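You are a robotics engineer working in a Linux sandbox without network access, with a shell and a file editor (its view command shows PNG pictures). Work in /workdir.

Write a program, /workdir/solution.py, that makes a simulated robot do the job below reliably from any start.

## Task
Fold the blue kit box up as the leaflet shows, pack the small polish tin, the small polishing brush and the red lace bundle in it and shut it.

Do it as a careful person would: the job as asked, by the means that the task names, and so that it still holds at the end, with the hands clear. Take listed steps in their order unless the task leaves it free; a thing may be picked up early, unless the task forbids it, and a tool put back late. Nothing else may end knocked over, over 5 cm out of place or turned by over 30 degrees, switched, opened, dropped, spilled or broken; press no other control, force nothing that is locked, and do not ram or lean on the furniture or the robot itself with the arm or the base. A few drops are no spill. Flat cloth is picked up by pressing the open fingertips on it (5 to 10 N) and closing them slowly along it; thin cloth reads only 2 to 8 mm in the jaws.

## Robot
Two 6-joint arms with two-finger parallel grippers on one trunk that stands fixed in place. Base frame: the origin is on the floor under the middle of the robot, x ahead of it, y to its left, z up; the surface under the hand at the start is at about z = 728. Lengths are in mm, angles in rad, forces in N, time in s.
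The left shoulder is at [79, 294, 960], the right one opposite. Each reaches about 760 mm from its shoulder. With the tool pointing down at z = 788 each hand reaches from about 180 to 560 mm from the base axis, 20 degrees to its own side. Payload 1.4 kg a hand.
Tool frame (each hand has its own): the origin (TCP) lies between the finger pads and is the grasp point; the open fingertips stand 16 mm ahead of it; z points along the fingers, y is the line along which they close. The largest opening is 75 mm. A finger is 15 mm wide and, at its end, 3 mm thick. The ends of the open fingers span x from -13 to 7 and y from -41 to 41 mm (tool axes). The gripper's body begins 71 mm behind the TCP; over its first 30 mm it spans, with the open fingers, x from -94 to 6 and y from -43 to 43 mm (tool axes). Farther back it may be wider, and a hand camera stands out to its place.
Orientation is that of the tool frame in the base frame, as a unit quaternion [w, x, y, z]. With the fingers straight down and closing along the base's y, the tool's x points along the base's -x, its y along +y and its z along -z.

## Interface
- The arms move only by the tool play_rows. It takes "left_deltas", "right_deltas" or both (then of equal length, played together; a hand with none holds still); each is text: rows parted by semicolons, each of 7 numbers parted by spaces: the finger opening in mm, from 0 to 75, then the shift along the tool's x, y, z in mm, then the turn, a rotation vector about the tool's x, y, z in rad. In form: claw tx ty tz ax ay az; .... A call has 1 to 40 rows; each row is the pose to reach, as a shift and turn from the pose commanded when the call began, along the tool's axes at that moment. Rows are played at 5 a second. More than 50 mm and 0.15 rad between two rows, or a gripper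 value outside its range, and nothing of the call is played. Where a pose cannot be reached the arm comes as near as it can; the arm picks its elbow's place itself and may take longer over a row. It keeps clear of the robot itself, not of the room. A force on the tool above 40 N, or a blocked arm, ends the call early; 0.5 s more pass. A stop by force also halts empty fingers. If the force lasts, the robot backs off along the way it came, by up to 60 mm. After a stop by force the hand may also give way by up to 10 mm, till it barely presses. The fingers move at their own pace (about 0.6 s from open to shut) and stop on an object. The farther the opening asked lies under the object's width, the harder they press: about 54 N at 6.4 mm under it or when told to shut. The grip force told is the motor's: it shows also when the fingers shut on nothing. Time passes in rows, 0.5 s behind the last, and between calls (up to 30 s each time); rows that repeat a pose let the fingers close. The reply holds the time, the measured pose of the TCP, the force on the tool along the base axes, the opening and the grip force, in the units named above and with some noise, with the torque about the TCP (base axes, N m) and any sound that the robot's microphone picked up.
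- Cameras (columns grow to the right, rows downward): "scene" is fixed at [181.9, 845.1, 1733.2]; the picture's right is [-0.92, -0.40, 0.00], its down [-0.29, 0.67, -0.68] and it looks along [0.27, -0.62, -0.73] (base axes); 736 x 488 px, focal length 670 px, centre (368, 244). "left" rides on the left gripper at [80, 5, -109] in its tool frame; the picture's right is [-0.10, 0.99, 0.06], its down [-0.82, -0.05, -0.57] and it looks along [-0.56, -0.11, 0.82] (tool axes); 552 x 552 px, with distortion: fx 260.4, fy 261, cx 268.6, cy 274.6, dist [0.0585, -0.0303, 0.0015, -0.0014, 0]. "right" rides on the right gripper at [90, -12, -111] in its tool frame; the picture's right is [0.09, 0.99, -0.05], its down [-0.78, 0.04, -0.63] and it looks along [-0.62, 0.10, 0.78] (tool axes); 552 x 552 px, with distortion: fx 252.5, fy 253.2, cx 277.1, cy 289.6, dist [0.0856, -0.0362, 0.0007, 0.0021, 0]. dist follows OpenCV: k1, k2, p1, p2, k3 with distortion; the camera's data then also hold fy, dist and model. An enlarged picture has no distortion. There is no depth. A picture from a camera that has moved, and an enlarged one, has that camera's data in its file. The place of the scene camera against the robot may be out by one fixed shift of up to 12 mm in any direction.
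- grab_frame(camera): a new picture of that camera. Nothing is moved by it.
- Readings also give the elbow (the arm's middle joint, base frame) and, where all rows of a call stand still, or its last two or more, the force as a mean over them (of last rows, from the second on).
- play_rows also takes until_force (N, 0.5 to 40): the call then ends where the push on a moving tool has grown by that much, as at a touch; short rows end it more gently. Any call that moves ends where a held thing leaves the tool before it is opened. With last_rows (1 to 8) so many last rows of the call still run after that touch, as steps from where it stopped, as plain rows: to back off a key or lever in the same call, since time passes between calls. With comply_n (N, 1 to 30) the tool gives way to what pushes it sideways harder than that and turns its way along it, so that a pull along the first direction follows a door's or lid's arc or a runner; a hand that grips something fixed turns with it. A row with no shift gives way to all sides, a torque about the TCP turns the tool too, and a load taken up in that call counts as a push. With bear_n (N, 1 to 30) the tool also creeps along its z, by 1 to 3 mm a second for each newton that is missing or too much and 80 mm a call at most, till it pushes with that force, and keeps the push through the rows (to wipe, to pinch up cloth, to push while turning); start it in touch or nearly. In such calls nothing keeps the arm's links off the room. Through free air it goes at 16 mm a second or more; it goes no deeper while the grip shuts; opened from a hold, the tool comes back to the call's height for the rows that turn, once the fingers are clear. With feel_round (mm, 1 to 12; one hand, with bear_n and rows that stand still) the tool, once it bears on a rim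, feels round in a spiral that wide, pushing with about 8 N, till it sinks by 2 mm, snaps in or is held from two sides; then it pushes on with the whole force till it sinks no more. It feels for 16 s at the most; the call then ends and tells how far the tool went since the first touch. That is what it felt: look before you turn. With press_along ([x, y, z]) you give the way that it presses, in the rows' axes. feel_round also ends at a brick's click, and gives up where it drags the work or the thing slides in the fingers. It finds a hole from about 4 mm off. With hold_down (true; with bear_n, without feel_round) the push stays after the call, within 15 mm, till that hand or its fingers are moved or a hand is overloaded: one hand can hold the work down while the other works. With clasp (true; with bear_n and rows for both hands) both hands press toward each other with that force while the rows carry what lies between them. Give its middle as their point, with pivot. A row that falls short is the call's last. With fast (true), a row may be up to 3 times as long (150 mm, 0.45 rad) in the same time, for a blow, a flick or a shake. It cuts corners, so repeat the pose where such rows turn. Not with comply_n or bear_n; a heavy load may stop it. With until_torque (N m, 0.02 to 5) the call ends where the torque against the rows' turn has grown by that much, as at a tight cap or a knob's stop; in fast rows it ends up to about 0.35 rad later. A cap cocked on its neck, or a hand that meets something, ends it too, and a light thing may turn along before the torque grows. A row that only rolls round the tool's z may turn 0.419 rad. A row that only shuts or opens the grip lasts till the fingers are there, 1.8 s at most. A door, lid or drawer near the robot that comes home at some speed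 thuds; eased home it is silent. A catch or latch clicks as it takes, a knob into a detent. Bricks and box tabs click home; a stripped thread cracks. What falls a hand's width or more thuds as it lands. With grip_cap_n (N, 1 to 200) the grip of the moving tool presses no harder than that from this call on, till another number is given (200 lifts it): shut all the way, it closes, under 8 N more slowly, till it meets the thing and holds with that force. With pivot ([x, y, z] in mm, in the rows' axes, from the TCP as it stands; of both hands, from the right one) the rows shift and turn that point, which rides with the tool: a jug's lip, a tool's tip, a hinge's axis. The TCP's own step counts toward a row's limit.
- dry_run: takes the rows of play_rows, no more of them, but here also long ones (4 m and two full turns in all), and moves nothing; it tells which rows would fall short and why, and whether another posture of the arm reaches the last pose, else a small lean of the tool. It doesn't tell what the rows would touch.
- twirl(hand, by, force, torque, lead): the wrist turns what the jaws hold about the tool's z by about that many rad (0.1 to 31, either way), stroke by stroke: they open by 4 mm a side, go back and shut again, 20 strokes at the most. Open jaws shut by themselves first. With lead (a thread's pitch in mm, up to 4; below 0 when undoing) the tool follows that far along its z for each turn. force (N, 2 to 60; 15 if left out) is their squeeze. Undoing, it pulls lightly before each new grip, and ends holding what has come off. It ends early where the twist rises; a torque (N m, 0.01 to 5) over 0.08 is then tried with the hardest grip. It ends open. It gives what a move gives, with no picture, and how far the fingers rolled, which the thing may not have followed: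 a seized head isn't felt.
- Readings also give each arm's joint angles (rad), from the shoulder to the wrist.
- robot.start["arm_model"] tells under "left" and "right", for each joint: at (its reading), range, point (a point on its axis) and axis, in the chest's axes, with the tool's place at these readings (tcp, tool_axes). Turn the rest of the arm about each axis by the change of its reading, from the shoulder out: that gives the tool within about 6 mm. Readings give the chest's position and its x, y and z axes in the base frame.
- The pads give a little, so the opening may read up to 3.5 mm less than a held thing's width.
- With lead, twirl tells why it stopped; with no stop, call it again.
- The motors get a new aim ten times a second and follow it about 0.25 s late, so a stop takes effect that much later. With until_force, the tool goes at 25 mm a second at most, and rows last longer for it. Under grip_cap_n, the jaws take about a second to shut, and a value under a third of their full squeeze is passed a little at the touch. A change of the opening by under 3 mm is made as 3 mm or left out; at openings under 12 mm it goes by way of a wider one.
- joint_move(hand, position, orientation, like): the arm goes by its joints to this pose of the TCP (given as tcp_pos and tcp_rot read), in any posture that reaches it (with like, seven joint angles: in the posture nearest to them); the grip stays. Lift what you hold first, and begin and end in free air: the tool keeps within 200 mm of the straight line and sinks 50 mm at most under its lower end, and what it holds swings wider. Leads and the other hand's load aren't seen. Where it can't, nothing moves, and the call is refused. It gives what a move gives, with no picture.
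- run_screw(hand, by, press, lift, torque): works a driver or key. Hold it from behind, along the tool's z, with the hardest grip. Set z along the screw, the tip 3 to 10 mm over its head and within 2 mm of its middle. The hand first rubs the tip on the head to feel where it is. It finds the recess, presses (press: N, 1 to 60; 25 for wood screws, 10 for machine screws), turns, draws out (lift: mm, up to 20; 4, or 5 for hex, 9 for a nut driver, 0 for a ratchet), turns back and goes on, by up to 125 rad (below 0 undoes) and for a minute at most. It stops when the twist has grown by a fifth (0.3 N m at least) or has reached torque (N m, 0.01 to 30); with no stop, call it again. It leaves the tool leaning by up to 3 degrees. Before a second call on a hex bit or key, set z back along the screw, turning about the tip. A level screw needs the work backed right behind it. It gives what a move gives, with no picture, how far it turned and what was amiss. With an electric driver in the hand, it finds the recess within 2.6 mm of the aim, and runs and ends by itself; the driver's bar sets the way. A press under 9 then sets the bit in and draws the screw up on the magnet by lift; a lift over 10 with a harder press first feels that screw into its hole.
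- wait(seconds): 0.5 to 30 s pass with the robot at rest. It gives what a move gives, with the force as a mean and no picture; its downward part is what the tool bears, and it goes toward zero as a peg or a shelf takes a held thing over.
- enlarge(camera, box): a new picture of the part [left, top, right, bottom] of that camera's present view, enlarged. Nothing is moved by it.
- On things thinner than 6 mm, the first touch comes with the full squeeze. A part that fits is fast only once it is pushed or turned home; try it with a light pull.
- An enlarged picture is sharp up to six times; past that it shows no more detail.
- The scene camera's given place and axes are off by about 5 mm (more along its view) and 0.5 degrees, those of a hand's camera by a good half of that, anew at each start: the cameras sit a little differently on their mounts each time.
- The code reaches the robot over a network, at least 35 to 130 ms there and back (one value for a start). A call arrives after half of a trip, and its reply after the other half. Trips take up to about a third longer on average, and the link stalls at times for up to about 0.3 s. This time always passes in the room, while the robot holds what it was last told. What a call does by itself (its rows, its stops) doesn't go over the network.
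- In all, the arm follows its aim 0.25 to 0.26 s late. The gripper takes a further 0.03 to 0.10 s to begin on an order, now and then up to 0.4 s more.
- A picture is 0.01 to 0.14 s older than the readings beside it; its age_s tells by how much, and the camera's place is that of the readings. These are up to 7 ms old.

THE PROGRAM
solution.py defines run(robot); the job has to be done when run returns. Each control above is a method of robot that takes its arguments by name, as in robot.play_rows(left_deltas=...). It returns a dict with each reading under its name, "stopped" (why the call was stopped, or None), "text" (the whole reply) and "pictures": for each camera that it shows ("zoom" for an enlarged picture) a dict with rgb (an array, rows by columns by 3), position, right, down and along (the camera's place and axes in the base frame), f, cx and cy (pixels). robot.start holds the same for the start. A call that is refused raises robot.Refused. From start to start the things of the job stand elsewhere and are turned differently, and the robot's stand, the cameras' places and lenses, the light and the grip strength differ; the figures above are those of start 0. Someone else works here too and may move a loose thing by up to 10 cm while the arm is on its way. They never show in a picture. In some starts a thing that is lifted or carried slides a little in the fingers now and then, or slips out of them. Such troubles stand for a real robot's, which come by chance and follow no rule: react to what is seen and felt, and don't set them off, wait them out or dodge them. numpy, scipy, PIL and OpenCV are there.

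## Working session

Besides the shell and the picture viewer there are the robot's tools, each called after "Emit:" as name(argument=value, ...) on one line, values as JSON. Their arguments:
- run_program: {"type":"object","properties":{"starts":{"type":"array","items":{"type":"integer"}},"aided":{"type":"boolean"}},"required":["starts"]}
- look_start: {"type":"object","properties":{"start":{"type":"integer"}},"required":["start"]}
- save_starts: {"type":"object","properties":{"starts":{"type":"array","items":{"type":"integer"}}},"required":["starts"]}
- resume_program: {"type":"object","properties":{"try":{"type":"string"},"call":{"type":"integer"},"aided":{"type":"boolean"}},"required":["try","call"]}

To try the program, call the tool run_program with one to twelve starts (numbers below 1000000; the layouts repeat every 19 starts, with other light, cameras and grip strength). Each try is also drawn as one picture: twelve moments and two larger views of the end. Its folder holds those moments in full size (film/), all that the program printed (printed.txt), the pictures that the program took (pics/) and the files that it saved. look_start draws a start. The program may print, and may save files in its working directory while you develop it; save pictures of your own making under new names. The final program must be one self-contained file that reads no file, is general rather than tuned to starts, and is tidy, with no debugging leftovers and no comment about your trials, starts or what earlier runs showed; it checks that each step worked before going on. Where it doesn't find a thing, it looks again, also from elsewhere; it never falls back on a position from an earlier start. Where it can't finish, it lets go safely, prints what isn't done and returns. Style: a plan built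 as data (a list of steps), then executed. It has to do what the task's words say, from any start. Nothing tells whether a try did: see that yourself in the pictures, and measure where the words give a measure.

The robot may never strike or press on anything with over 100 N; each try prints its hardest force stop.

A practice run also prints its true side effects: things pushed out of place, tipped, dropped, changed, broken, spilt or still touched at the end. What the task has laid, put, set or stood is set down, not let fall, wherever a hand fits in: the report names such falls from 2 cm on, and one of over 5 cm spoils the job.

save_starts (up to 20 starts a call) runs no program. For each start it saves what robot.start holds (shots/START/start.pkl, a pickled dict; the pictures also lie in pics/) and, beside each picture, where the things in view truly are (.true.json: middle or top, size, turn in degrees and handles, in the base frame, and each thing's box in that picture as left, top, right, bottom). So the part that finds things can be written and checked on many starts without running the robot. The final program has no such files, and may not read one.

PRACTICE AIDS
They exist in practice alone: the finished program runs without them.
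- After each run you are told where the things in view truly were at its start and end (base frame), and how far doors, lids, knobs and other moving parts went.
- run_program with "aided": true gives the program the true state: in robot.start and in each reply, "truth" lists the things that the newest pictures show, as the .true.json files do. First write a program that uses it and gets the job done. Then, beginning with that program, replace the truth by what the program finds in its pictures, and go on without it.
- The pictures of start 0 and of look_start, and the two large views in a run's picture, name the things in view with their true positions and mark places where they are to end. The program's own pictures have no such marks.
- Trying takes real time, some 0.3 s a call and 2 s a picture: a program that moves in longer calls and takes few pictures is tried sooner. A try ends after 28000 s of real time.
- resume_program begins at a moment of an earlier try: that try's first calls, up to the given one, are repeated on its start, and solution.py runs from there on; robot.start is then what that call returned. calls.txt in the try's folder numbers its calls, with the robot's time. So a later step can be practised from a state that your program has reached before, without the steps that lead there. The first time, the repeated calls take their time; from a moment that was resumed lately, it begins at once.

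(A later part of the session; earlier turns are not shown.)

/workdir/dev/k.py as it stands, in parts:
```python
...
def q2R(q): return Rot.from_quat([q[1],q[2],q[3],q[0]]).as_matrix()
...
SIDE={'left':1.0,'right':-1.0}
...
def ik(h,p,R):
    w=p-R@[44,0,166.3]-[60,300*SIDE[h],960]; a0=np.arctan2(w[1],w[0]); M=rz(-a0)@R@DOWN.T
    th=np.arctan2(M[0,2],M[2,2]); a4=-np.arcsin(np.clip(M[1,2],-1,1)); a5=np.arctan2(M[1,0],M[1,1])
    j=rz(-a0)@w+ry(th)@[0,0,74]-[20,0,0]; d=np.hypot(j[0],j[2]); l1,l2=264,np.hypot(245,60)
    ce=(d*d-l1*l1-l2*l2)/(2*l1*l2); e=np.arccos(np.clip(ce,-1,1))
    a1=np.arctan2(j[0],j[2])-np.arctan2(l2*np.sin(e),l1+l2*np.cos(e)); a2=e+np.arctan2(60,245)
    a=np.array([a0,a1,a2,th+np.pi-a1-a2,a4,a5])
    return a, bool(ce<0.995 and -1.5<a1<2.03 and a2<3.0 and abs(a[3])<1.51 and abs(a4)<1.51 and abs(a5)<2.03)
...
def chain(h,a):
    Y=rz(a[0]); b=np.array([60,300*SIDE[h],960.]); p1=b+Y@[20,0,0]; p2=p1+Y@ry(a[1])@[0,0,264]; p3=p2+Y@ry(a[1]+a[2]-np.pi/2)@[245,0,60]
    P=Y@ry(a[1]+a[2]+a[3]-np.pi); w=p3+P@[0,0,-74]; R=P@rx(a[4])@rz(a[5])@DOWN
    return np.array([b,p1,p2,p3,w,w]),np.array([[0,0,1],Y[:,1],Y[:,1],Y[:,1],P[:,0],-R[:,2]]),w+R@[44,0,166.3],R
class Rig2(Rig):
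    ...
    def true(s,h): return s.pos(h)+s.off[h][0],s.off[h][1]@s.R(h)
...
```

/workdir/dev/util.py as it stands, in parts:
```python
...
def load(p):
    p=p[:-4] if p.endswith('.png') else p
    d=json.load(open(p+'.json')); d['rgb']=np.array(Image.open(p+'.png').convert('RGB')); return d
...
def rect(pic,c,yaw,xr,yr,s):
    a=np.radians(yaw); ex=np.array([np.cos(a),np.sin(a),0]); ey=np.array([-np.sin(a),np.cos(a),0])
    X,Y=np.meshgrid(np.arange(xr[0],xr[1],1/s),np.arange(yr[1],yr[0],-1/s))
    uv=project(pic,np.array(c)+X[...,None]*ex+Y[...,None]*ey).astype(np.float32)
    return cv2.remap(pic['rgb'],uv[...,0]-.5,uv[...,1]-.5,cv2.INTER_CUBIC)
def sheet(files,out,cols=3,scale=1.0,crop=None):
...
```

Emit:
run_program(starts=[6], aided=true)

```text
start 6: the program ran to its end; ended at 82 s after 600 calls; force stops 0; side effects: none; picture: runs/015_start6/film.png
truly, at the start (base frame, mm): blue kit box middle [394.0, 36.0, 741.0], turned -90.0 degrees; small polish tin middle [453.0, 265.0, 749.0], turned 18.0 degrees; blue kit box inside top [396.0, 36.0, 742.0], turned -90.0 degrees; small polishing brush middle [353.0, 343.0, 750.0], turned 163.0 degrees; red lace bundle middle [319.0, -270.0, 748.0], turned -14.0 degrees; blue kit box right front ear middle [302.0, -83.0, 741.0], turned to -0.0 degrees (shut 90.0, open 0.0); blue kit box wall top middle [279.0, 37.0, 741.0], turned to -0.0 degrees (shut 90.0, open 0.0); blue kit box inner wall middle [254.0, 37.0, 741.0], turned to 0.0 degrees (shut 90.0, open 0.0); blue kit box front wall middle [305.0, 36.0, 741.0], turned to -0.0 degrees (shut 90.0, open 0.0); blue kit box left front ear middle [303.0, 155.0, 741.0], turned to -0.0 degrees (shut 90.0, open 0.0); blue kit box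 right side middle [393.0, -83.0, 741.0], turned to 0.0 degrees (shut 90.0, open 0.0); blue kit box left side middle [395.0, 155.0, 741.0], turned to 0.0 degrees (shut 90.0, open 0.0); blue kit box left back ear middle [484.0, 154.0, 741.0], turned to 0.0 degrees (shut 90.0, open 0.0); blue kit box right back ear middle [482.0, -84.0, 741.0], turned to 0.0 degrees (shut 90.0, open 0.0); blue kit box back wall middle [483.0, 35.0, 741.0], turned to -0.0 degrees (shut 90.0, open 0.0); blue kit box left lid wing middle [571.0, 143.0, 741.0], turned to 0.0 degrees (shut 90.0, open 0.0)
truly, at the end (base frame, mm): blue kit box middle [394.0, 36.0, 741.0], turned -90.0 degrees; small polish tin middle [453.0, 265.0, 749.0], turned 18.0 degrees; blue kit box inside top [396.0, 36.0, 742.0], turned -90.0 degrees; small polishing brush middle [353.0, 343.0, 750.0], turned 163.0 degrees; red lace bundle middle [319.0, -270.0, 748.0], turned -14.0 degrees; blue kit box right front ear middle [302.0, -83.0, 741.0], turned to -0.0 degrees (shut 90.0, open 0.0); blue kit box wall top middle [279.0, 37.0, 741.0], turned to -0.0 degrees (shut 90.0, open 0.0); blue kit box inner wall middle [254.0, 37.0, 741.0], turned to 0.0 degrees (shut 90.0, open 0.0); blue kit box front wall middle [305.0, 36.0, 741.0], turned to -0.0 degrees (shut 90.0, open 0.0); blue kit box left front ear middle [303.0, 155.0, 741.0], turned to -0.0 degrees (shut 90.0, open 0.0); blue kit box right side middle [393.0, -83.0, 741.0], turned to 0.0 degrees (shut 90.0, open 0.0); blue kit box left side middle [395.0, 155.0, 741.0], turned to 0.0 degrees (shut 90.0, open 0.0); blue kit box left back ear middle [484.0, 154.0, 741.0], turned to 0.0 degrees (shut 90.0, open 0.0); blue kit box right back ear middle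 [482.0, -84.0, 741.0], turned to 0.0 degrees (shut 90.0, open 0.0); blue kit box back wall middle [483.0, 35.0, 741.0], turned to -0.0 degrees (shut 90.0, open 0.0); blue kit box left lid wing middle [571.0, 143.0, 741.0], turned to 0.0 degrees (shut 90.0, open 0.0)
truly, parts that move: blue kit box right front ear turns from 90 (shut) to 0 (open) degrees: -0 at the start, -0 to -0 on the way, -0 at the end; blue kit box wall top turns from 90 (shut) to 0 (open) degrees: -0 at the start, -0 to -0 on the way, -0 at the end; blue kit box inner wall turns from 90 (shut) to 0 (open) degrees: 0 at the start, 0 to 0 on the way, 0 at the end; blue kit box front wall turns from 90 (shut) to 0 (open) degrees: -0 at the start, -0 to -0 on the way, -0 at the end; blue kit box left front ear turns from 90 (shut) to 0 (open) degrees: -0 at the start, -0 to -0 on the way, -0 at the end; blue kit box right side turns from 90 (shut) to 0 (open) degrees: 0 at the start, 0 to 0 on the way, 0 at the end; blue kit box left side turns from 90 (shut) to 0 (open) degrees: 0 at the start, 0 to 0 on the way, 0 at the end; blue kit box left back ear turns from 90 (shut) to 0 (open) degrees: 0 at the start, 0 to 0 on the way, 0 at the end
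56.04004621505737
130.76526474952698
left hand would fall short: row 32, 33, 34, 35, 36, 37, 38, 39, 40 (row 32: the arm would meet the robot's body; short by 4.0 mm and 0.0 rad; no clear posture reaches the last pose from here)
right hand would fall short: row 35, 36, 37, 38, 39, 40 (row 35: the arm would meet the robot's body; short by 4.0 mm and 0.0 rad; no clear posture reaches the last pose from here)
 22, 23, 24, 25, 26, 27, 28, 29, 30, 31, 32, 33, 34, 35, 36, 37, 38, 39, 40 (row 14: the arm would meet the robot's body; short by 8.0 mm and 0.0 rad; no clear posture reaches the last pose from here)
 22, 23, 24, 25, 26, 27, 28, 29, 30, 31, 32, 33, 34, 35, 36, 37, 38, 39, 40 (row 17: the arm would meet the robot's body; short by 7.0 mm and 0.0 rad; no clear posture reaches the last pose from here)
left hand would fall short: row 16 (row 16: the arm would meet the other arm; short by 4.0 mm and 0.0 rad; no clear posture reaches the last pose from here)
every row is in reach
every row is in reach
w 38: the arm would meet the other arm; short by 6.0 mm and 0.0 rad; no clear posture reaches the last pose from here; it does with the tool turned by [-0.122, -0.227, -0.017] rad about the base axes)
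left hand would fall short: row 39, 40 (row 39: the arm can't take that pose from this posture; short by 5.0 mm and 0.0 rad; no clear posture reaches the last pose from here)
every row is in reach
```

```bash
cd /workdir/dev; cat > t7.py <<'EOF'
from k import *
import re,collections
D=pickle.load(open('../runs/015_start6/dry.pkl','rb'))
cnt=collections.Counter(); rows=[]
for h,P,Q,t in D[:250]:
    m=re.search(h+r" hand would fall short: row [\d, ]+\(row (\d+): ([^;]+); short by ([\d.]+)",t)
    cnt[m.group(2) if m else 'ok']+=1
    if m and 'body' in m.group(2) and int(m.group(1))>2:
        i=int(m.group(1))-1; p,R,op=P[i]; rows.append((h,p+[min(7,float(m.group(3))),0,0],R,op))
print(cnt,len(rows))
pickle.dump(rows,open('/tmp/body.pkl','wb'))
for h,p,R,op in sorted(rows,key=lambda r:r[1][2])[::4]:
    a=ik(h,p,R)[0]; P,A,_,_=chain(h,a)
    print(h[0],op,'tip',p+R@[0,0,16],'body',p+R@[-44,0,-85],'cam',p+R@[85,0,-110],'wrist',P[4],'j4',P[3])
EOF
python3 t7.py; python3 - <<'EOF'
import pickle
d=pickle.load(open('/workdir/shots/6/start.pkl','rb'))
print([k for k in d]); print(d['chest position'])
EOF
```

```text
Counter({"the arm would meet the robot's body": 250}) 249
l 0 tip [237.5 327.4 705.1] body [221.6 264.5 794.1] cam [298.4 360.5 840.3] wrist [229.2 242.1 871.9] j4 [242.  237.7 944.6]
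r 0 tip [298.6 -61.5 707.3] body [307.6 -54.8 816.9] cam [188.1  -4.9 794.9] wrist [284.  -37.2 892.7] j4 [282.8 -38.6 966.7]
r 75 tip [197.4 -18.6 715. ] body [235.6 -88.2 791.4] cam [ 114.9 -134.6  768.1] wrist [ 233.3 -151.7  842.1] j4 [ 197.  -182.8  898.6]
l 0 tip [296.3 -74.3 714.1] body [237.6 -91.4 805.7] cam [222.5  37.6 785.7] wrist [190.2 -71.4 868.7] j4 [178.4 -37.8 933.5]
r 75 tip [ 222.3 -137.9  718.2] body [ 261.6 -223.8  774.8] cam [ 180.6 -167.2  861.4] wrist [ 270.3 -273.3  838.7] j4 [ 273.1 -272.9  912.7]
l 0 tip [250.8  -0.5 720.3] body [299.8  37.  811.6] cam [179.8  90.  819.6] wrist [305.7  78.3 881.4] j4 [288.4  93.9 951.6]
l 75 tip [275.8  70.  721.2] body [213.4  37.9 806.1] cam [299.8 118.9 863.1] wrist [189.   34.5 883.6] j4 [185.8  41.1 957.2]
l 75 tip [251.5 171.  722.5] body [236.1 127.6 822.6] cam [270.6 251.3 850.1] wrist [233.5 126.7 903.8] j4 [232.6 127.5 977.8]
l 0 tip [247.3 168.  724.6] body [271.3 139.  828.2] cam [175.1 227.  844.7] wrist [264.8 139.7 909.2] j4 [260.8 142.9 983. ]
l 75 tip [283.   72.2 726.4] body [237.9  30.3 817.8] cam [330.1 110.7 865.7] wrist [227.8  19.5 897.7] j4 [229.7  16.3 971.6]
r 0 tip [ 273.5 -110.1  729.8] body [213.9 -77.5 816.5] cam [ 257.7 -195.4  854.6] wrist [180.7 -83.2 890.5] j4 [ 170.8 -101.   961.7]
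l 75 tip [241.6 206.1 730.2] body [293.9 197.  826.7] cam [169.5 169.5 858.9] wrist [301.2 183.2 906.5] j4 [311.6 178.2 979.6]
r 0 tip [ 266.5 -206.6  732.3] body [ 306.3 -190.4  833.8] cam [ 179.8 -157.2  847. ] wrist [ 303.8 -170.   912.4] j4 [ 310.  -166.7  986.1]
l 75 tip [ 273.  -111.8  741.5] body [225.5 -63.7 828.5] cam [224.2  32.2 738.7] wrist [189.9  -3.8 870.4] j4 [165.   54.4 908.7]
r 0 tip [ 242.  -312.1  737.9] body [ 238.  -261.5  835.7] cam [ 270.1 -384.7  868.4] wrist [ 243.2 -255.2  916.5] j4 [ 249.  -253.8  990.3]
l 0 tip [320.  252.  755.2] body [304.6 359.8 771.9] cam [189.2 308.5 808.2] wrist [263.9 426.9 793.4] j4 [266.4 428.4 867.4]
r 75 tip [237.6 -55.4 745.8] body [244.8 -32.2 853.3] cam [ 352.  -105.2  832.5] wrist [277.3 -33.5 927.8] j4 [289.1 -19.  999.4]
r 0 tip [292.3 -79.8 748.2] body [218.3 -30.2 813.1] cam [309.1 -70.7 899. ] wrist [186.4  -3.6 883. ] j4 [191.3   7.9 955.9]
r 0 tip [238.2 -37.4 746.9] body [235.2 -11.1 853.8] cam [ 260.2 -140.1  856.8] wrist [239.3 -24.3 933.9] j4 [ 234.9  -31.  1007.5]
r 75 tip [ 254.3 -173.2  749.7] body [ 247.8 -218.8  849.8] cam [ 180.8 -106.8  865. ] wrist [ 226.1 -224.3  927.9] j4 [ 207.7 -232.6  999.1]
r 0 tip [192.6 -55.2 749.7] body [235.3 -37.2 849.6] cam [117.6 -88.5 877.6] wrist [237.2 -36.9 930.9] j4 [ 237.9  -35.9 1004.9]
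r 0 tip [201.6 -27.9 751.3] body [240.5 -49.9 852. ] cam [134.4  23.2 877.6] wrist [242.5 -47.7 933.2] j4 [ 244.1  -45.5 1007.2]
l 75 tip [215.5  92.7 754.6] body [236.6  89.7 862.7] cam [224.3 218.4 839.6] wrist [249.2 120.  937.1] j4 [ 240.8  128.  1010.2]
l 0 tip [211.6  98.3 754.5] body [241.4 128.5 856.2] cam [142.5  45.1 879.1] wrist [238.6 129.9 937.4] j4 [ 236.6  131.7 1011.4]
r 75 tip [275.4 -66.1 758.3] body [239.5 -82.9 861.1] cam [ 296.8 -197.4  831.8] wrist [ 227.3 -124.3  930. ] j4 [ 202.5 -150.4  994.6]
r 75 tip [ 184.1 -122.5  757. ] body [ 241.7 -108.9  849.9] cam [ 131.4 -165.9  892.8] wrist [ 256.6 -113.3  929.7] j4 [ 261.8 -108.3 1003.4]
r 75 tip [171.2  62.6 759. ] body [220.2  59.  857.6] cam [ 93.   48.2 888.5] wrist [224.4  53.5 938.6] j4 [ 223.2   50.9 1012.5]
r 75 tip [ 192.1 -231.4  760.9] body [ 241.9 -223.4  858.8] cam [ 133.4 -291.8  887.4] wrist [ 251.4 -234.8  938.8] j4 [ 256.  -233.2 1012.6]
r 0 tip [ 169.9 -270.5  764.9] body [ 248.8 -295.5  837.6] cam [ 139.4 -333.4  899.9] wrist [ 279.7 -323.7  907.3] j4 [ 311.7 -327.2  974. ]
r 0 tip [414.2  36.8 777.4] body [316.   36.7 827.5] cam [318.9 -81.4 769.8] wrist [243.9   6.7 850. ] j4 [208.1 -53.1 874.9]
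l 75 tip [195.7  23.5 769.2] body [226.9  80.6 858. ] cam [101.6  51.7 885.1] wrist [218.3 115.7 930.9] j4 [198.8 138.4 998.5]
r 0 tip [178.8 -91.1 770.6] body [229.2 -91.5 868.6] cam [106.1 -57.8 899.9] wrist [235.4 -83.3 949.2] j4 [ 241.3  -76.  1022.6]
l 0 tip [282.7 122.9 778.8] body [236.5  41.7 837.2] cam [338.4  76.6 912.4] wrist [228.   -9.7 899.6] j4 [247.5 -45.6 961.4]
l 0 tip [260.1 109.4 777.7] body [231.1  86.  881.4] cam [253.7 215.4 886.5] wrist [215.4 101.4 959.7] j4 [ 203.1  117.1 1030.9]
l 0 tip [199.  288.8 779.3] body [250.2 328.3 868.5] cam [200.3 214.8 912. ] wrist [275.6 328.8 945.8] j4 [ 298.4  331.9 1016.1]
l 0 tip [284.4 -75.2 785.8] body [ 217.1 -144.6  838.6] cam [205.8 -34.4 909.4] wrist [ 164.2 -168.2  895.8] j4 [ 167.4 -182.5  968.3]
r 75 tip [180.4 -38.4 782.5] body [238.1 -61.  873.6] cam [121.  -26.3 921.9] wrist [251.4 -69.1 953.4] j4 [ 252.7  -67.5 1027.4]
r 75 tip [ 197.5 -190.7  783.9] body [ 234.6 -204.8  886.7] cam [ 116.  -151.8  906.1] wrist [ 232.1 -201.9  967.9] j4 [ 231.6 -202.2 1041.9]
r 0 tip [ 285.1 -195.8  791.9] body [ 226.6 -115.8  840. ] cam [ 176.1 -224.4  893.9] wrist [170.4 -83.9 889.3] j4 [172.3 -80.1 963.2]
r 0 tip [175.5  81.5 787.7] body [221.8  60.2 885.4] cam [ 95.2  75.8 916.5] wrist [224.1  48.4 965.7] j4 [ 220.3   40.3 1039.2]
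r 0 tip [ 195.1 -140.4  790.9] body [ 229.6 -129.6  894.9] cam [ 106.9 -174.2  910. ] wrist [ 224.2 -132.9  976. ] j4 [ 220.3 -136.9 1049.8]
r 0 tip [229.6 100.9 796. ] body [223.7  40.7 888.1] cam [109.1 105.  888.7] wrist [190.4  12.4 956.7] j4 [ 176.3  -21.4 1021. ]
l 75 tip [217.  176.3 801.1] body [243.9 103.6 879.3] cam [164.2 186.3 943.2] wrist [243.7  70.6 953.6] j4 [ 258.8   51.7 1023.6]
r 75 tip [ 215.9 -242.6  801.4] body [ 224.7 -191.5  898.7] cam [ 240.6 -317.9  931.2] wrist [ 235.2 -185.6  979.1] j4 [ 244.4 -179.7 1052.3]
r 0 tip [ 223.  -159.   804.5] body [235.4 -79.6 879.8] cam [ 199.2 -182.8  952.7] wrist [235.4 -46.8 954.2] j4 [ 249.8  -26.  1023.8]
r 75 tip [ 217.5 -324.4  805.8] body [ 262.2 -351.   903. ] cam [ 141.  -313.   936.7] wrist [ 264.7 -361.   983.6] j4 [ 269.3 -362.4 1057.4]
l 0 tip [287.4 104.6 814.9] body [206.   48.6 863.6] cam [176.  173.3 892.2] wrist [137.9  38.6 907. ] j4 [133.2  54.3 979.2]
l 0 tip [210.  322.4 809.8] body [240.  376.7 900.8] cam [151.3 291.2 946.4] wrist [239.8 395.4 979.9] j4 [ 246.8  399.2 1053.5]
r 0 tip [ 204.5 -146.   812.1] body [234.2 -78.7 894.2] cam [ 217.8 -193.6  955.9] wrist [252.  -57.9 970.7] j4 [ 267.5  -38.4 1040.4]
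r 75 tip [270.5 -14.9 821.2] body [207.1 -41.8 907.2] cam [ 183.2 -139.3  822.5] wrist [153.9 -86.4 949.6] j4 [ 129.3 -142.4  991.2]
l 75 tip [216.8 298.2 815. ] body [268.  288.7 912.1] cam [141.7 298.7 947.1] wrist [274.  284.2 993.1] j4 [ 279.7  283.8 1066.8]
r 0 tip [ 185.  -100.   817.2] body [254.5 -99.6 902.6] cam [ 151.8 -166.8  949.6] wrist [ 280.1 -116.3  978. ] j4 [ 286.8 -110.7 1051.5]
l 75 tip [190.  -78.6 819.9] body [228.8 -52.6 919.7] cam [ 115.2 -112.3  947.8] wrist [ 228.8  -48.4 1000.8] j4 [ 227.3  -45.3 1074.8]
l 0 tip [192.6  32.8 821.8] body [232.1  21.5 924. ] cam [123.8  93.4 943. ] wrist [ 234.    31.3 1004.7] j4 [ 230.4   36.8 1078.4]
r 75 tip [195.4  14.7 829.8] body [261.1 -68.1 861.2] cam [180.3 -55.1 964. ] wrist [ 289.4 -126.2  910.5] j4 [ 274.8 -137.2  982.2]
r 0 tip [ 223.1 -231.2  826.1] body [ 210.7 -214.1  934.2] cam [ 144.5 -326.   915.2] wrist [ 184.7 -229.7 1009.6] j4 [ 160.7 -243.2 1078.3]
r 0 tip [ 233.6 -103.6  828.6] body [207.6 -68.2 929.6] cam [ 111.5 -154.   903.8] wrist [164.  -63.6 998.1] j4 [ 158.3  -76.6 1070.7]
l 0 tip [182.8 130.2 829.9] body [179.8 138.2 939.7] cam [ 52.6 143.2 907.2] wrist [ 145.4  145.4 1013. ] j4 [ 134.7  164.8 1083.6]
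r 0 tip [224.2 -24.  832.5] body [204.8  45.  916.1] cam [237.6 -66.3 977.9] wrist [198.7  68.  993.9] j4 [ 205.    84.8 1065.7]
r 75 tip [ 324.2 -102.6  842.4] body [284.7 -21.1 905.1] cam [175.2 -79.3 861.4] wrist [227.6  24.7 940.6] j4 [ 240.4   49.5 1009.1]
r 75 tip [ 204.9 -259.8  838.5] body [ 187.1 -263.   947.2] cam [  80.  -201.5  902.4] wrist [ 146.7 -249.7 1016.5] j4 [ 122.6 -263.7 1085. ]
l 0 tip [231.9 -27.  848.4] body [191.9  40.5 925.9] cam [271.5 119.5 857.5] wrist [182.4 110.5 966. ] j4 [ 148.4  163.1 1005.4]
l 0 tip [188.3 127.3 845.3] body [195.7  84.8 946.7] cam [ 67.4 110.9 935.9] wrist [ 168.7   59.8 1019.2] j4 [ 173.5   49.2 1092.2]
['stopped', 'text', 'clock', 'left_tcp_pos', 'left_tcp_rot', 'left_force', 'left_wrist_torque', 'left_opening', 'left_grip_force', 'left_joint angles', 'left_elbow', 'right_tcp_pos', 'right_tcp_rot', 'right_force', 'right_wrist_torque', 'right_opening', 'right_grip_force', 'right_joint angles', 'right_elbow', 'chest position', 'chest axes', 'pictures', 'arm_model']
[-0.2, 0.2, 960.0]
```

```bash
cd /workdir/dev; cat > t8.py <<'EOF'
from k import *
from scipy.optimize import least_squares
rows=pickle.load(open('/tmp/body.pkl','rb'))
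p=np.array([r[1] for r in rows]); R=np.array([r[2] for r in rows]); op=np.array([r[3] for r in rows])
def dist(v,all=False):
    X,Z0,Z1=v[:3]; S=v[3:].reshape(-1,4)
    C=p[:,None]+np.einsum('nij,kj->nki',R,S[:,:3])
    dx=C[...,0]-X; dz=np.maximum(Z0-C[...,2],C[...,2]-Z1)
    d=np.hypot(np.maximum(dx,0),np.maximum(dz,0))+np.minimum(np.maximum(dx,dz),0)-S[:,3]
    return d if all else d.min(1)
S0=[[-44,0,-166,32],[-44,0,-130,32],[-44,0,-100,32],[-80,35,-80,8],[-80,-35,-80,8],[-5,35,-80,8],[-5,-35,-80,8],[85,20,-120,18],[85,-20,-120,18],[30,0,-110,10],[0,36,10,4],[0,-36,10,4],[-20,40,-30,15],[-20,-40,-30,15],[-44,55,-65,15],[-44,-55,-65,15]]
best=None; rng=np.random.default_rng(0)
v0=np.r_[160,820,850,np.ravel(S0)]
for k in range(12):
    f=least_squares(lambda v:np.r_[dist(v),(v-v0)*.08],v0+rng.normal(0,5,len(v0)),loss='soft_l1',f_scale=2)
    if best is None or f.cost<best.cost: best=f
v=best.x; print(v[:3]); d=dist(v); k=dist(v,1).argmin(1)
for i,s in enumerate(v[3:].reshape(-1,4)): print(s,(k==i).sum(),'op0',d[(k==i)&(op==0)].mean().round(1) if ((k==i)&(op==0)).any() else '', 'op75',d[(k==i)&(op>0)].mean().round(1) if ((k==i)&(op>0)).any() else '')
print(np.percentile(d,[0,2,10,50,90,98,100]))
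for i in np.argsort(-np.abs(d))[:10]: print(rows[i][0],op[i],round(d[i],1),k[i],p[i],p[i]+R[i]@[85,0,-110])
EOF
python3 t8.py
```

```text
[169.8 792.5 863.5]
[ -34.3    4.3 -179.9   21.8] 14 op0 6.4 op75 5.1
[ -48.2    0.4 -145.4   20.1] 8 op0 -0.3 op75 0.7
[-40.2  -1.4 -97.4  25.5] 2 op0 -0.0 op75 -0.1
[-81.3  28.5 -79.8   5.9] 0 op0  op75 
[-85.9 -52.3 -64.4   5.4] 17 op0 -0.5 op75 0.7
[  0.1  56.5 -57.9   2.4] 25 op0 0.1 op75 -0.1
[ -6.6 -47.9 -62.9  12. ] 25 op0 2.7 op75 0.6
[  80.3    6.3 -113.8    3.2] 3 op0 0.1 op75 -0.4
[  86.9   -4.4 -121.9    8. ] 51 op0 -0.1 op75 0.4
[  27.9    3.5 -108.1    5.9] 8 op0 -0.6 op75 0.4
[ 0.4 35.7  4.8  3.7] 23 op0 2.3 op75 0.0
[  3.5 -40.4  11.5  -2.2] 10 op0 0.4 op75 -0.6
[-10.6  43.  -44.9  13.3] 14 op0 0.1 op75 0.5
[-11.1 -35.8 -35.3  18.6] 21 op0 -1.1 op75 7.2
[-78.4  41.5 -59.6  17.6] 27 op0 0.2 op75 -0.1
[-54.7 -50.9 -66.8   6.4] 1 op0 -0.0 op75 
[-12.3  -6.2  -2.3  -0.1   2.8  22.5  40.3]
right 0 40.3 0 [400.   30.9 781.9] [318.9 -81.4 769.8]
left 75 39.9 13 [218.  297.3 830.9] [141.7 298.7 947.1]
right 75 39.4 0 [ 393.  -177.8  793.2] [ 299.4 -186.3  895.6]
right 0 38.7 10 [ 229.  -231.1  859.5] [ 141.8 -278.5  956.8]
right 75 29.6 13 [ 218.  -326.4  821.7] [ 141.  -313.   936.7]
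right 0 22.2 0 [274.   69.6 735.8] [172.1 -24.6 727.3]
right 0 21.7 6 [ 253.  -301.4  853.2] [ 148.4 -294.5  944.6]
right 75 16.3 6 [ 225.  -231.8  818.7] [ 107.8 -222.5  892.9]
right 0 15.7 6 [ 217.  -300.8  806.7] [ 115.6 -248.1  885.9]
left 0 -12.3 8 [222.  -91.5 731.5] [172.5  -2.6 826.3]
```

```bash
cd /workdir/dev; sed -i '/dry_run/d; /print(R)/d' e7.py; cat k.py e7.py > ../solution.py
```

```text
(no output)
```

Emit:
run_program(starts=[15], aided=true)

```text
start 15: the program ran to its end; ended at 77 s after 37 calls; force stops 0; side effects: kit box is still touched; picture: runs/016_start15/film.png
truly, at the start (base frame, mm): blue kit box middle [463.0, -5.0, 739.0], turned -92.0 degrees; small polish tin middle [688.0, 190.0, 747.0], turned 60.0 degrees; blue kit box inside top [465.0, -5.0, 741.0], turned -92.0 degrees; small polishing brush middle [452.0, 231.0, 749.0], turned 128.0 degrees; red lace bundle middle [455.0, -267.0, 747.0], turned -139.0 degrees; blue kit box right front ear middle [367.0, -120.0, 739.0], turned to -0.0 degrees (shut 90.0, open 0.0); blue kit box inner wall middle [323.0, 1.0, 739.0], turned to 0.0 degrees (shut 90.0, open 0.0); blue kit box wall top middle [348.0, 0.0, 739.0], turned to -0.0 degrees (shut 90.0, open 0.0); blue kit box front wall middle [374.0, -1.0, 739.0], turned to -0.0 degrees (shut 90.0, open 0.0); blue kit box right side middle [458.0, -124.0, 739.0], turned to 0.0 degrees (shut 90.0, open 0.0); blue kit box left front ear middle [376.0, 118.0, 739.0], turned to -0.0 degrees (shut 90.0, open 0.0); blue kit box right back ear middle [547.0, -127.0, 739.0], turned to 0.0 degrees (shut 90.0, open 0.0); blue kit box left side middle [468.0, 114.0, 739.0], turned to 0.0 degrees (shut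 90.0, open 0.0); blue kit box back wall middle [552.0, -8.0, 739.0], turned to -0.0 degrees (shut 90.0, open 0.0); shaped foam pad middle [389.0, -423.0, 743.0], turned 19.0 degrees; blue kit box left back ear middle [556.0, 111.0, 739.0], turned to 0.0 degrees (shut 90.0, open 0.0)
truly, at the end (base frame, mm): blue kit box middle [466.0, -5.0, 739.0], turned -91.0 degrees; small polish tin middle [688.0, 190.0, 747.0], turned 60.0 degrees; blue kit box inside top [467.0, -5.0, 741.0], turned -91.0 degrees; small polishing brush middle [452.0, 231.0, 749.0], turned 128.0 degrees; red lace bundle middle [455.0, -267.0, 747.0], turned -139.0 degrees; blue kit box right front ear middle [373.0, -123.0, 747.0], turned to 16.0 degrees (shut 90.0, open 0.0); blue kit box back wall middle [555.0, -7.0, 739.0], turned to 0.0 degrees (shut 90.0, open 0.0); blue kit box front wall middle [376.0, -4.0, 739.0], turned to 0.0 degrees (shut 90.0, open 0.0); blue kit box left side middle [468.0, 114.0, 739.0], turned to 0.0 degrees (shut 90.0, open 0.0); blue kit box wall top middle [351.0, -3.0, 739.0], turned to -0.0 degrees (shut 90.0, open 0.0); blue kit box right side middle [464.0, -124.0, 739.0], turned to 0.6 degrees (shut 90.0, open 0.0); blue kit box left back ear middle [556.0, 112.0, 739.0], turned to 0.0 degrees (shut 90.0, open 0.0); blue kit box inner wall middle [325.0, -3.0, 739.0], turned to -0.0 degrees (shut 90.0, open 0.0); blue kit box right back ear middle [552.0, -126.0, 739.0], turned to 0.0 degrees (shut 90.0, open 0.0); blue kit box left front ear middle [376.0, 115.0, 739.0], turned to 0.0 degrees (shut 90.0, open 0.0); blue kit box lid middle [639.0, -8.0, 739.0], turned to -0.0 degrees (shut 90.0, open 0.0)
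truly, parts that move: blue kit box right front ear turns from 90 (shut) to 0 (open) degrees: -0 at the start, -0.1 to 36 on the way, 16 at the end; blue kit box inner wall turns from 90 (shut) to 0 (open) degrees: 0 at the start, 0 to 0 on the way, -0 at the end; blue kit box wall top turns from 90 (shut) to 0 (open) degrees: -0 at the start, -0 to -0 on the way, -0 at the end; blue kit box front wall turns from 90 (shut) to 0 (open) degrees: -0 at the start, -0 to -0 on the way, 0 at the end; blue kit box right side turns from 90 (shut) to 0 (open) degrees: 0 at the start, 0 to 1.2 on the way, 0.6 at the end; blue kit box left front ear turns from 90 (shut) to 0 (open) degrees: -0 at the start, -0 to -0 on the way, 0 at the end; blue kit box right back ear turns from 90 (shut) to 0 (open) degrees: 0 at the start, 0 to 0 on the way, 0 at the end; blue kit box left side turns from 90 (shut) to 0 (open) degrees: 0 at the start, 0 to 0 on the way, 0 at the end
fix left [ 0.5  0.5 -4.6] [2.  2.3 1.6] 174 0.22
fix right [2.5 1.9 3.6] [ 2.2 -0.3 -1. ] 18 0.78
[ 118.9 -127.3    8.3] ([0.0, 0.0], [463.0, -5.0, 739.0], -92.0)
5 [ 120.9 -116.9   11.4] [-1.4  4.1 -2.6] ([0.2, 0.0], [463.0, -5.0, 739.0], -92.0)
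20 [ 121.5 -114.7   20.7] [-1.4  2.8  0.4] ([9.7, 0.1], [463.0, -5.0, 739.0], -92.0)
rel ([-0.1, 1.2], [463.0, -5.0, 739.0], -92.0)
[ 118.1 -126.4    8.3] ([-0.1, 1.2], [463.0, -5.0, 739.0], -92.0)
5 [ 117.5 -123.6   10.1] [ 0.   6.  -7.3] ([0.2, 0.6], [464.0, -5.0, 739.0], -92.0)
20 [ 118.6 -121.5   17.8] [-0.4  4.4 -1.2] ([7.5, 0.2], [464.0, -5.0, 739.0], -92.0)
35 [104.3 -89.5  43.3] [0.  1.  0.1] ([0.5, 0.4], [465.0, -5.0, 739.0], -91.0)
rel ([0.5, 0.4], [465.0, -5.0, 739.0], -91.0)
[ 120.8 -127.2    7.9] ([0.5, 0.4], [465.0, -5.0, 739.0], -91.0)
5 [ 118.3 -120.9   10.2] [-0.4  5.3 -5.6] ([0.6, 0.2], [465.0, -5.0, 739.0], -91.0)
20 [ 118.5 -119.7   18.9] [-0.6  4.  -1.5] ([8.5, 0.1], [465.0, -5.0, 739.0], -91.0)
35 [ 119.9 -114.9   32.3] [-0.6  4.7 -1.7] ([22.0, -0.0], [465.0, -5.0, 739.0], -91.0)
50 [ 120.4 -107.1   44.4] [-0.6  5.5 -3.5] ([36.0, -0.0], [466.0, -5.0, 739.0], -91.0)
rel ([16.0, 0.6], [466.0, -5.0, 739.0], -91.0)
30s ([16.0, 0.6], [466.0, -5.0, 739.0], -91.0)
```

```bash
cd /workdir/dev; cat > t9.py <<'EOF'
from util import *
import glob,pickle
ims=[]
for n in range(19):
    d=pickle.load(open(f'../shots/{n}/start.pkl','rb')); pic=d['pictures']['scene']
    tr=json.load(open(glob.glob(f'../shots/{n}/pics/*scene.true.json')[0])); tr=tr if isinstance(tr,list) else tr['things']
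    b=[t for t in tr if t['name']=='blue kit box']; z=b[0]['centre'][2] if b else 730
    s=.36; im=rect(pic,[0,0,z],-90,(-650,650),(100,900),s).copy()
    for x in range(200,900,100): cv2.line(im,(0,int((900-x)*s)),(2000,int((900-x)*s)),(255,255,0) if x%200==0 else (120,120,0),1)
    for y in range(-600,601,200): cv2.line(im,(int((650-y)*s),0),(int((650-y)*s),2000),(255,0,0) if y==0 else (120,120,0),1)
    cv2.putText(im,str(n),(3,18),0,.7,(255,0,255),2); ims.append(im)
sheet(ims,'/tmp/top.png',4)
EOF
python3 t9.py
```

```text
(no output)
```

View /tmp/top.png

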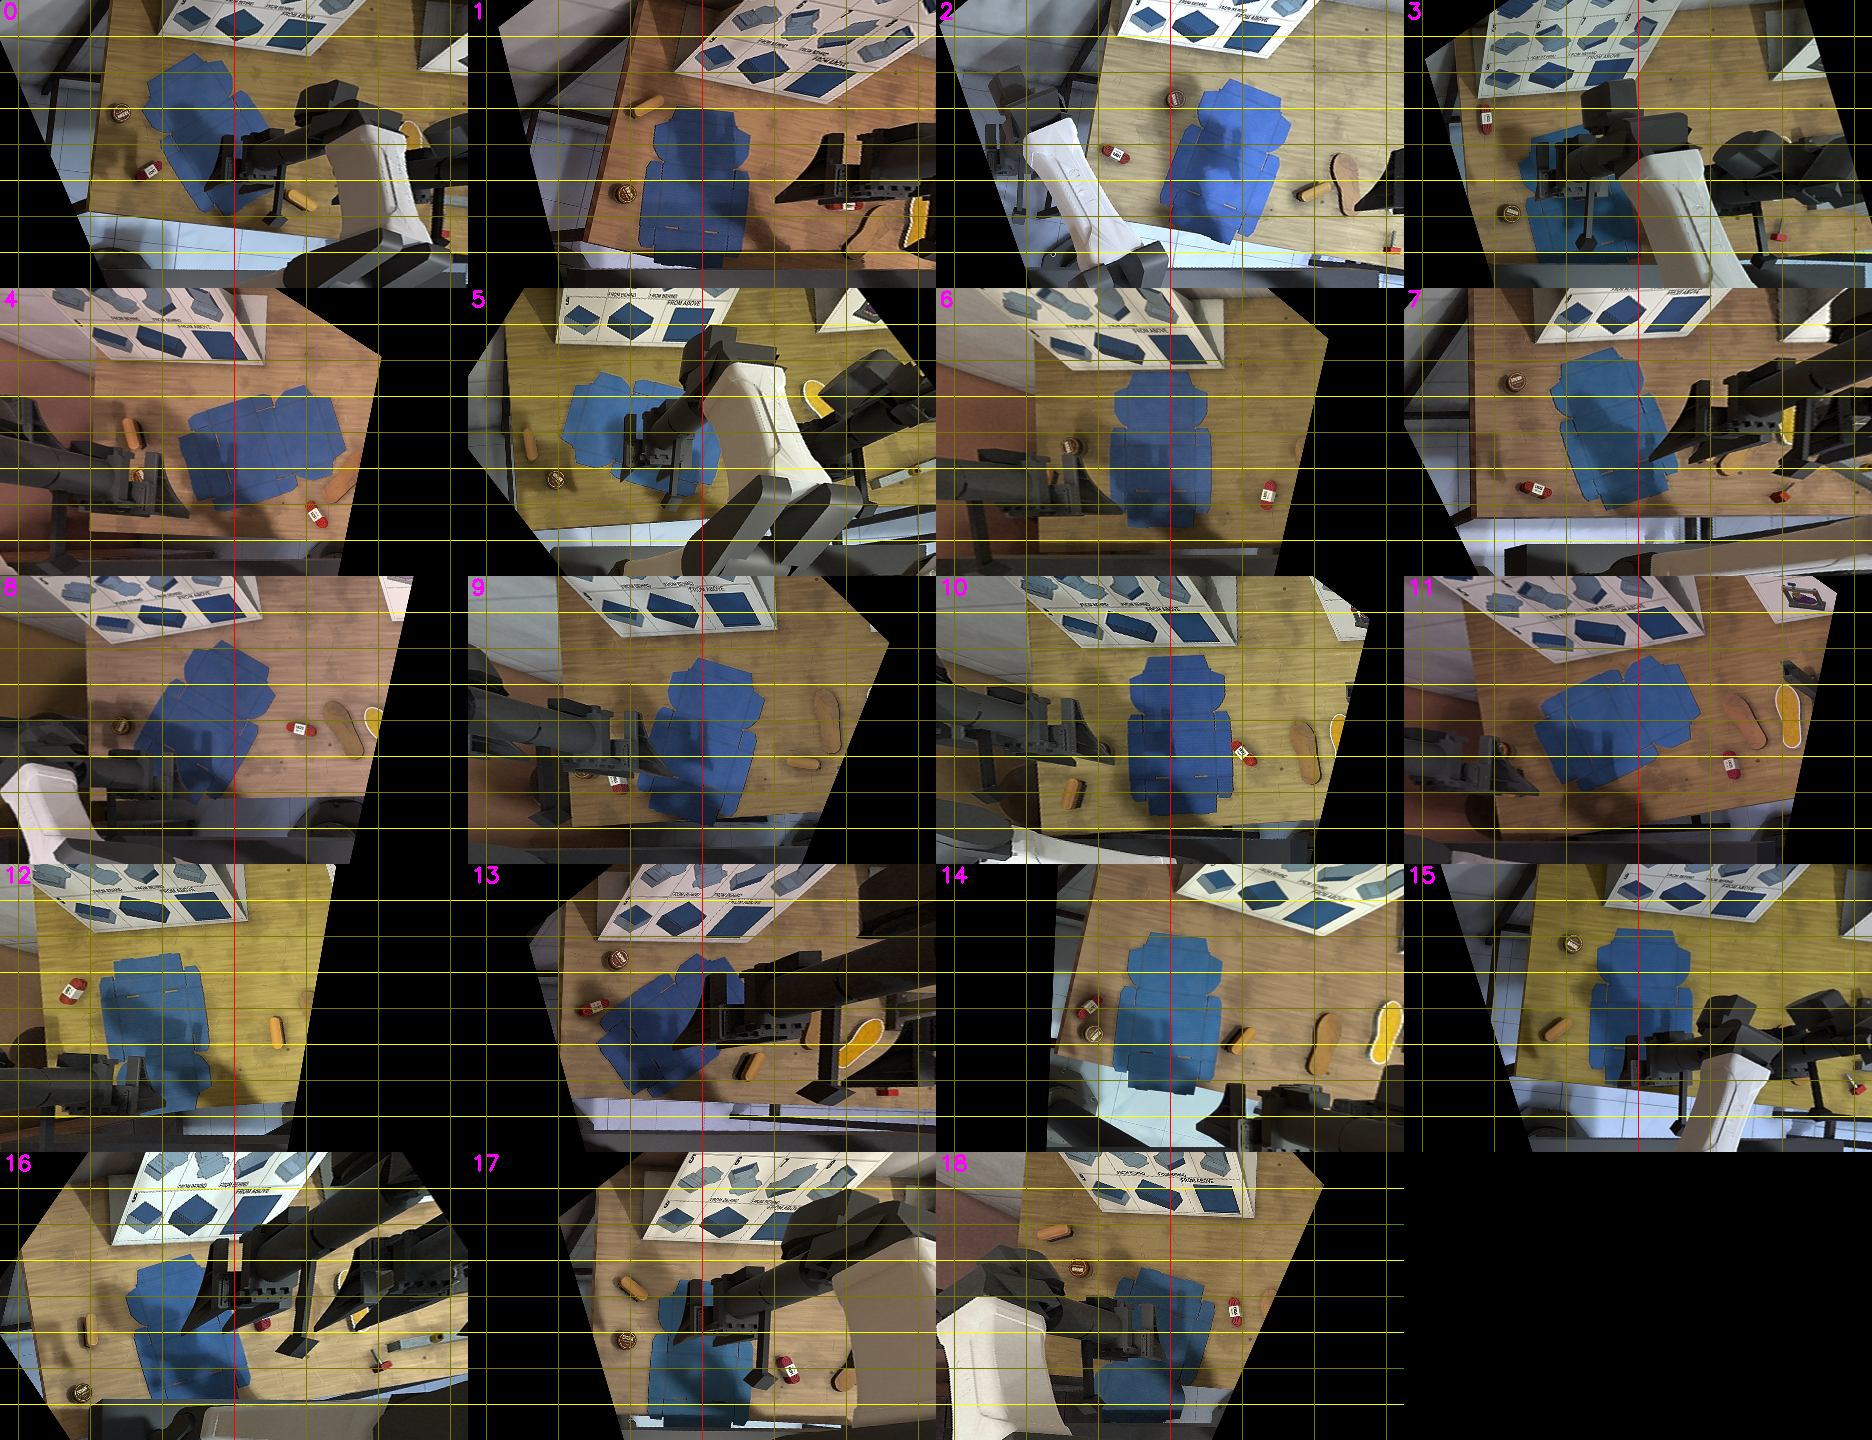

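```bash
cd /workdir/dev
cat > t10.py <<'EOF'
from k import *
import re,collections
D=pickle.load(open('../runs/015_start6/dry.pkl','rb')); S=pickle.load(open('../shots/6/start.pkl','rb'))
def balls(h,p,R,g):
    B=[(-44,0,-115,35),(-44,0,-165,36),(20,0,-108,12),(55,0,-115,12),(90,0,-118,22)]
    for s in(1,-1): B+=[(-3,s*(g/2+2),8,8),(-12,s*(g/2+4),-15,14),(-25,s*(g/2+4),-45,22),(-15,s*30,-75,25),(-70,s*30,-75,25)]
    B=np.array(B,float); B[:,:3]=B[:,:3]@R.T+p; P=chain(h,ik(h,p,R)[0])[0]
    return np.r_[B,[[*(P[3]+P[4])/2,36]],[[*(P[3]+(P[2]-P[3])*t),36] for t in np.linspace(0,1,7)]]
st={h:balls(h,np.array(S[h+'_tcp_pos']),q2R(S[h+'_tcp_rot']),75) for h in SIDE}
res=[]
for _,L,Rr,t in D[250:]:
    for h,P,o in(('left',L,'right'),('right',Rr,'left')):
        m=re.search(h+r" hand would fall short: row [\d, ]+\(row (\d+): ([^;]+); short by ([\d.]+)",t)
        if m and 'other arm' in m.group(2) and int(m.group(1))>2:
            A=balls(h,*P[int(m.group(1))-1]); B=st[o]; d=np.linalg.norm(A[:,None,:3]-B[None,:,:3],axis=2)-A[:,None,3]-B[None,:,3]
            res.append((round(d.min()),*map(int,np.unravel_index(d.argmin(),d.shape))))
print(sorted(res))
EOF
python3 t10.py
```

```text
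[(-45, 16, 9), (-37, 17, 9), (-35, 16, 6), (-34, 18, 6), (-30, 17, 9), (-27, 16, 7), (-27, 16, 8), (-24, 16, 9), (-23, 15, 5), (-20, 16, 9), (-19, 16, 7), (-19, 17, 9), (-16, 16, 9), (-15, 18, 4), (-10, 16, 9), (-8, 16, 9), (-7, 15, 5), (-4, 16, 9), (-3, 16, 5), (-3, 18, 9), (-2, 15, 7), (1, 16, 9), (2, 15, 6), (2, 16, 6), (3, 16, 9), (4, 16, 9), (5, 18, 9), (6, 4, 5), (8, 17, 9), (9, 15, 5), (9, 16, 9), (9, 18, 9), (11, 16, 9), (11, 16, 9), (12, 16, 6), (14, 17, 9), (14, 17, 9), (15, 16, 5), (15, 16, 7), (16, 16, 9), (18, 4, 5), (19, 4, 5), (20, 15, 7), (20, 16, 9), (21, 16, 9), (21, 17, 9), (22, 16, 9), (23, 16, 7), (23, 16, 9), (23, 18, 9), (24, 19, 9), (25, 16, 9), (26, 4, 11), (26, 16, 9), (26, 16, 9), (27, 4, 5), (27, 16, 9), (29, 16, 9), (29, 17, 9), (30, 4, 5), (30, 16, 7), (34, 16, 7), (36, 16, 9), (37, 4, 5), (39, 17, 9), (40, 16, 7), (44, 4, 5), (45, 19, 9), (46, 15, 6), (46, 16, 9), (47, 16, 7), (47, 17, 9), (49, 4, 5), (50, 14, 5), (50, 15, 9), (51, 15, 6), (52, 4, 5), (53, 15, 6), (53, 18, 9), (55, 15, 5), (56, 17, 9), (57, 15, 9), (57, 17, 9), (58, 16, 6), (58, 16, 9), (59, 15, 7), (60, 17, 9), (63, 17, 9), (65, 1, 5), (65, 14, 5), (65, 18, 9), (66, 17, 9), (67, 13, 5), (68, 16, 7), (69, 17, 9), (69, 19, 9), (70, 4, 9), (70, 17, 9), (71, 17, 9), (74, 1, 5), (74, 1, 5), (75, 4, 6), (75, 17, 9), (78, 15, 7), (79, 17, 7), (80, 4, 9), (80, 14, 5), (82, 1, 6), (84, 17, 9), (85, 4, 5), (86, 4, 6), (90, 4, 5), (91, 1, 5), (92, 14, 9), (93, 4, 11), (94, 4, 9), (95, 16, 12), (96, 18, 9), (96, 19, 9), (97, 4, 5), (97, 16, 12), (100, 19, 9), (101, 14, 6), (101, 16, 9), (104, 19, 9), (106, 18, 7), (110, 16, 14), (115, 14, 5), (116, 4, 9), (116, 16, 7), (118, 18, 9), (120, 14, 11), (120, 16, 14), (129, 14, 7), (130, 18, 9), (135, 1, 5), (137, 4, 11), (138, 4, 11), (140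, 16, 12), (143, 4, 10), (144, 16, 14), (147, 4, 11), (151, 9, 12), (151, 16, 12), (153, 4, 10), (159, 1, 10), (169, 4, 11), (170, 4, 11), (170, 16, 12), (172, 4, 11), (174, 16, 14), (177, 4, 10), (177, 4, 10), (177, 4, 12), (177, 9, 10), (179, 4, 11), (180, 4, 11), (180, 4, 11), (180, 9, 10), (182, 4, 11), (183, 14, 10), (184, 1, 12), (184, 4, 11), (184, 16, 14), (185, 4, 11), (186, 16, 14), (189, 4, 11), (193, 7, 10), (193, 9, 11), (193, 16, 12), (194, 16, 11), (195, 14, 12), (196, 15, 12), (196, 16, 12), (197, 16, 14), (198, 4, 12), (199, 9, 11), (201, 1, 11), (201, 4, 12), (201, 9, 11), (202, 4, 11), (203, 4, 10), (203, 4, 11), (211, 5, 10), (214, 4, 12), (214, 9, 10), (215, 9, 12), (215, 9, 12), (215, 15, 12), (216, 4, 11), (217, 15, 12), (218, 4, 10), (220, 4, 11), (222, 16, 14), (223, 16, 14), (228, 1, 11), (228, 4, 11), (232, 9, 11), (239, 4, 11), (240, 9, 12), (240, 15, 12), (242, 14, 12), (245, 9, 11), (251, 15, 12), (270, 16, 14)]
```

```bash
cd /workdir/dev; cat >> t10.py <<'EOF'
print()
def dd(A,B):
    d=np.linalg.norm(A[:,None,:3]-B[None,:,:3],axis=2)-A[:,None,3]-B[None,:,3]; return round(d.min()),tuple(sorted(map(int,np.unravel_index(d.argmin(),d.shape))))
res=[]
for _,L,Rr,t in D[250:]:
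    ms=[re.search(h+r" hand would fall short: row [\d, ]+\(row (\d+): ([^;]+); short by ([\d.]+)",t) for h in SIDE]; ms=sorted([(int(m.group(1)),m.group(2)) for m in ms if m])
    if ms and 'other' in ms[0][1] and ms[0][0]>2:
        i=ms[0][0]-2; res.append(dd(balls('left',*L[i]),balls('right',*Rr[i])))
print(len(res),np.percentile([r[0] for r in res],[0,10,50,90,100])); print(sorted(res)[-25:])
EOF
python3 t10.py | tail -2
```

```text
133 [-47.  -31.  -14.   40.8  90. ]
[(20, (1, 4)), (21, (1, 4)), (22, (1, 4)), (24, (14, 14)), (25, (4, 15)), (26, (9, 14)), (27, (9, 9)), (31, (4, 9)), (34, (8, 9)), (36, (4, 4)), (40, (4, 4)), (41, (6, 7)), (41, (8, 14)), (41, (14, 14)), (41, (16, 22)), (42, (9, 14)), (42, (9, 14)), (43, (1, 9)), (43, (4, 7)), (44, (1, 14)), (48, (9, 14)), (48, (16, 16)), (49, (9, 14)), (53, (14, 14)), (90, (1, 14))]
```

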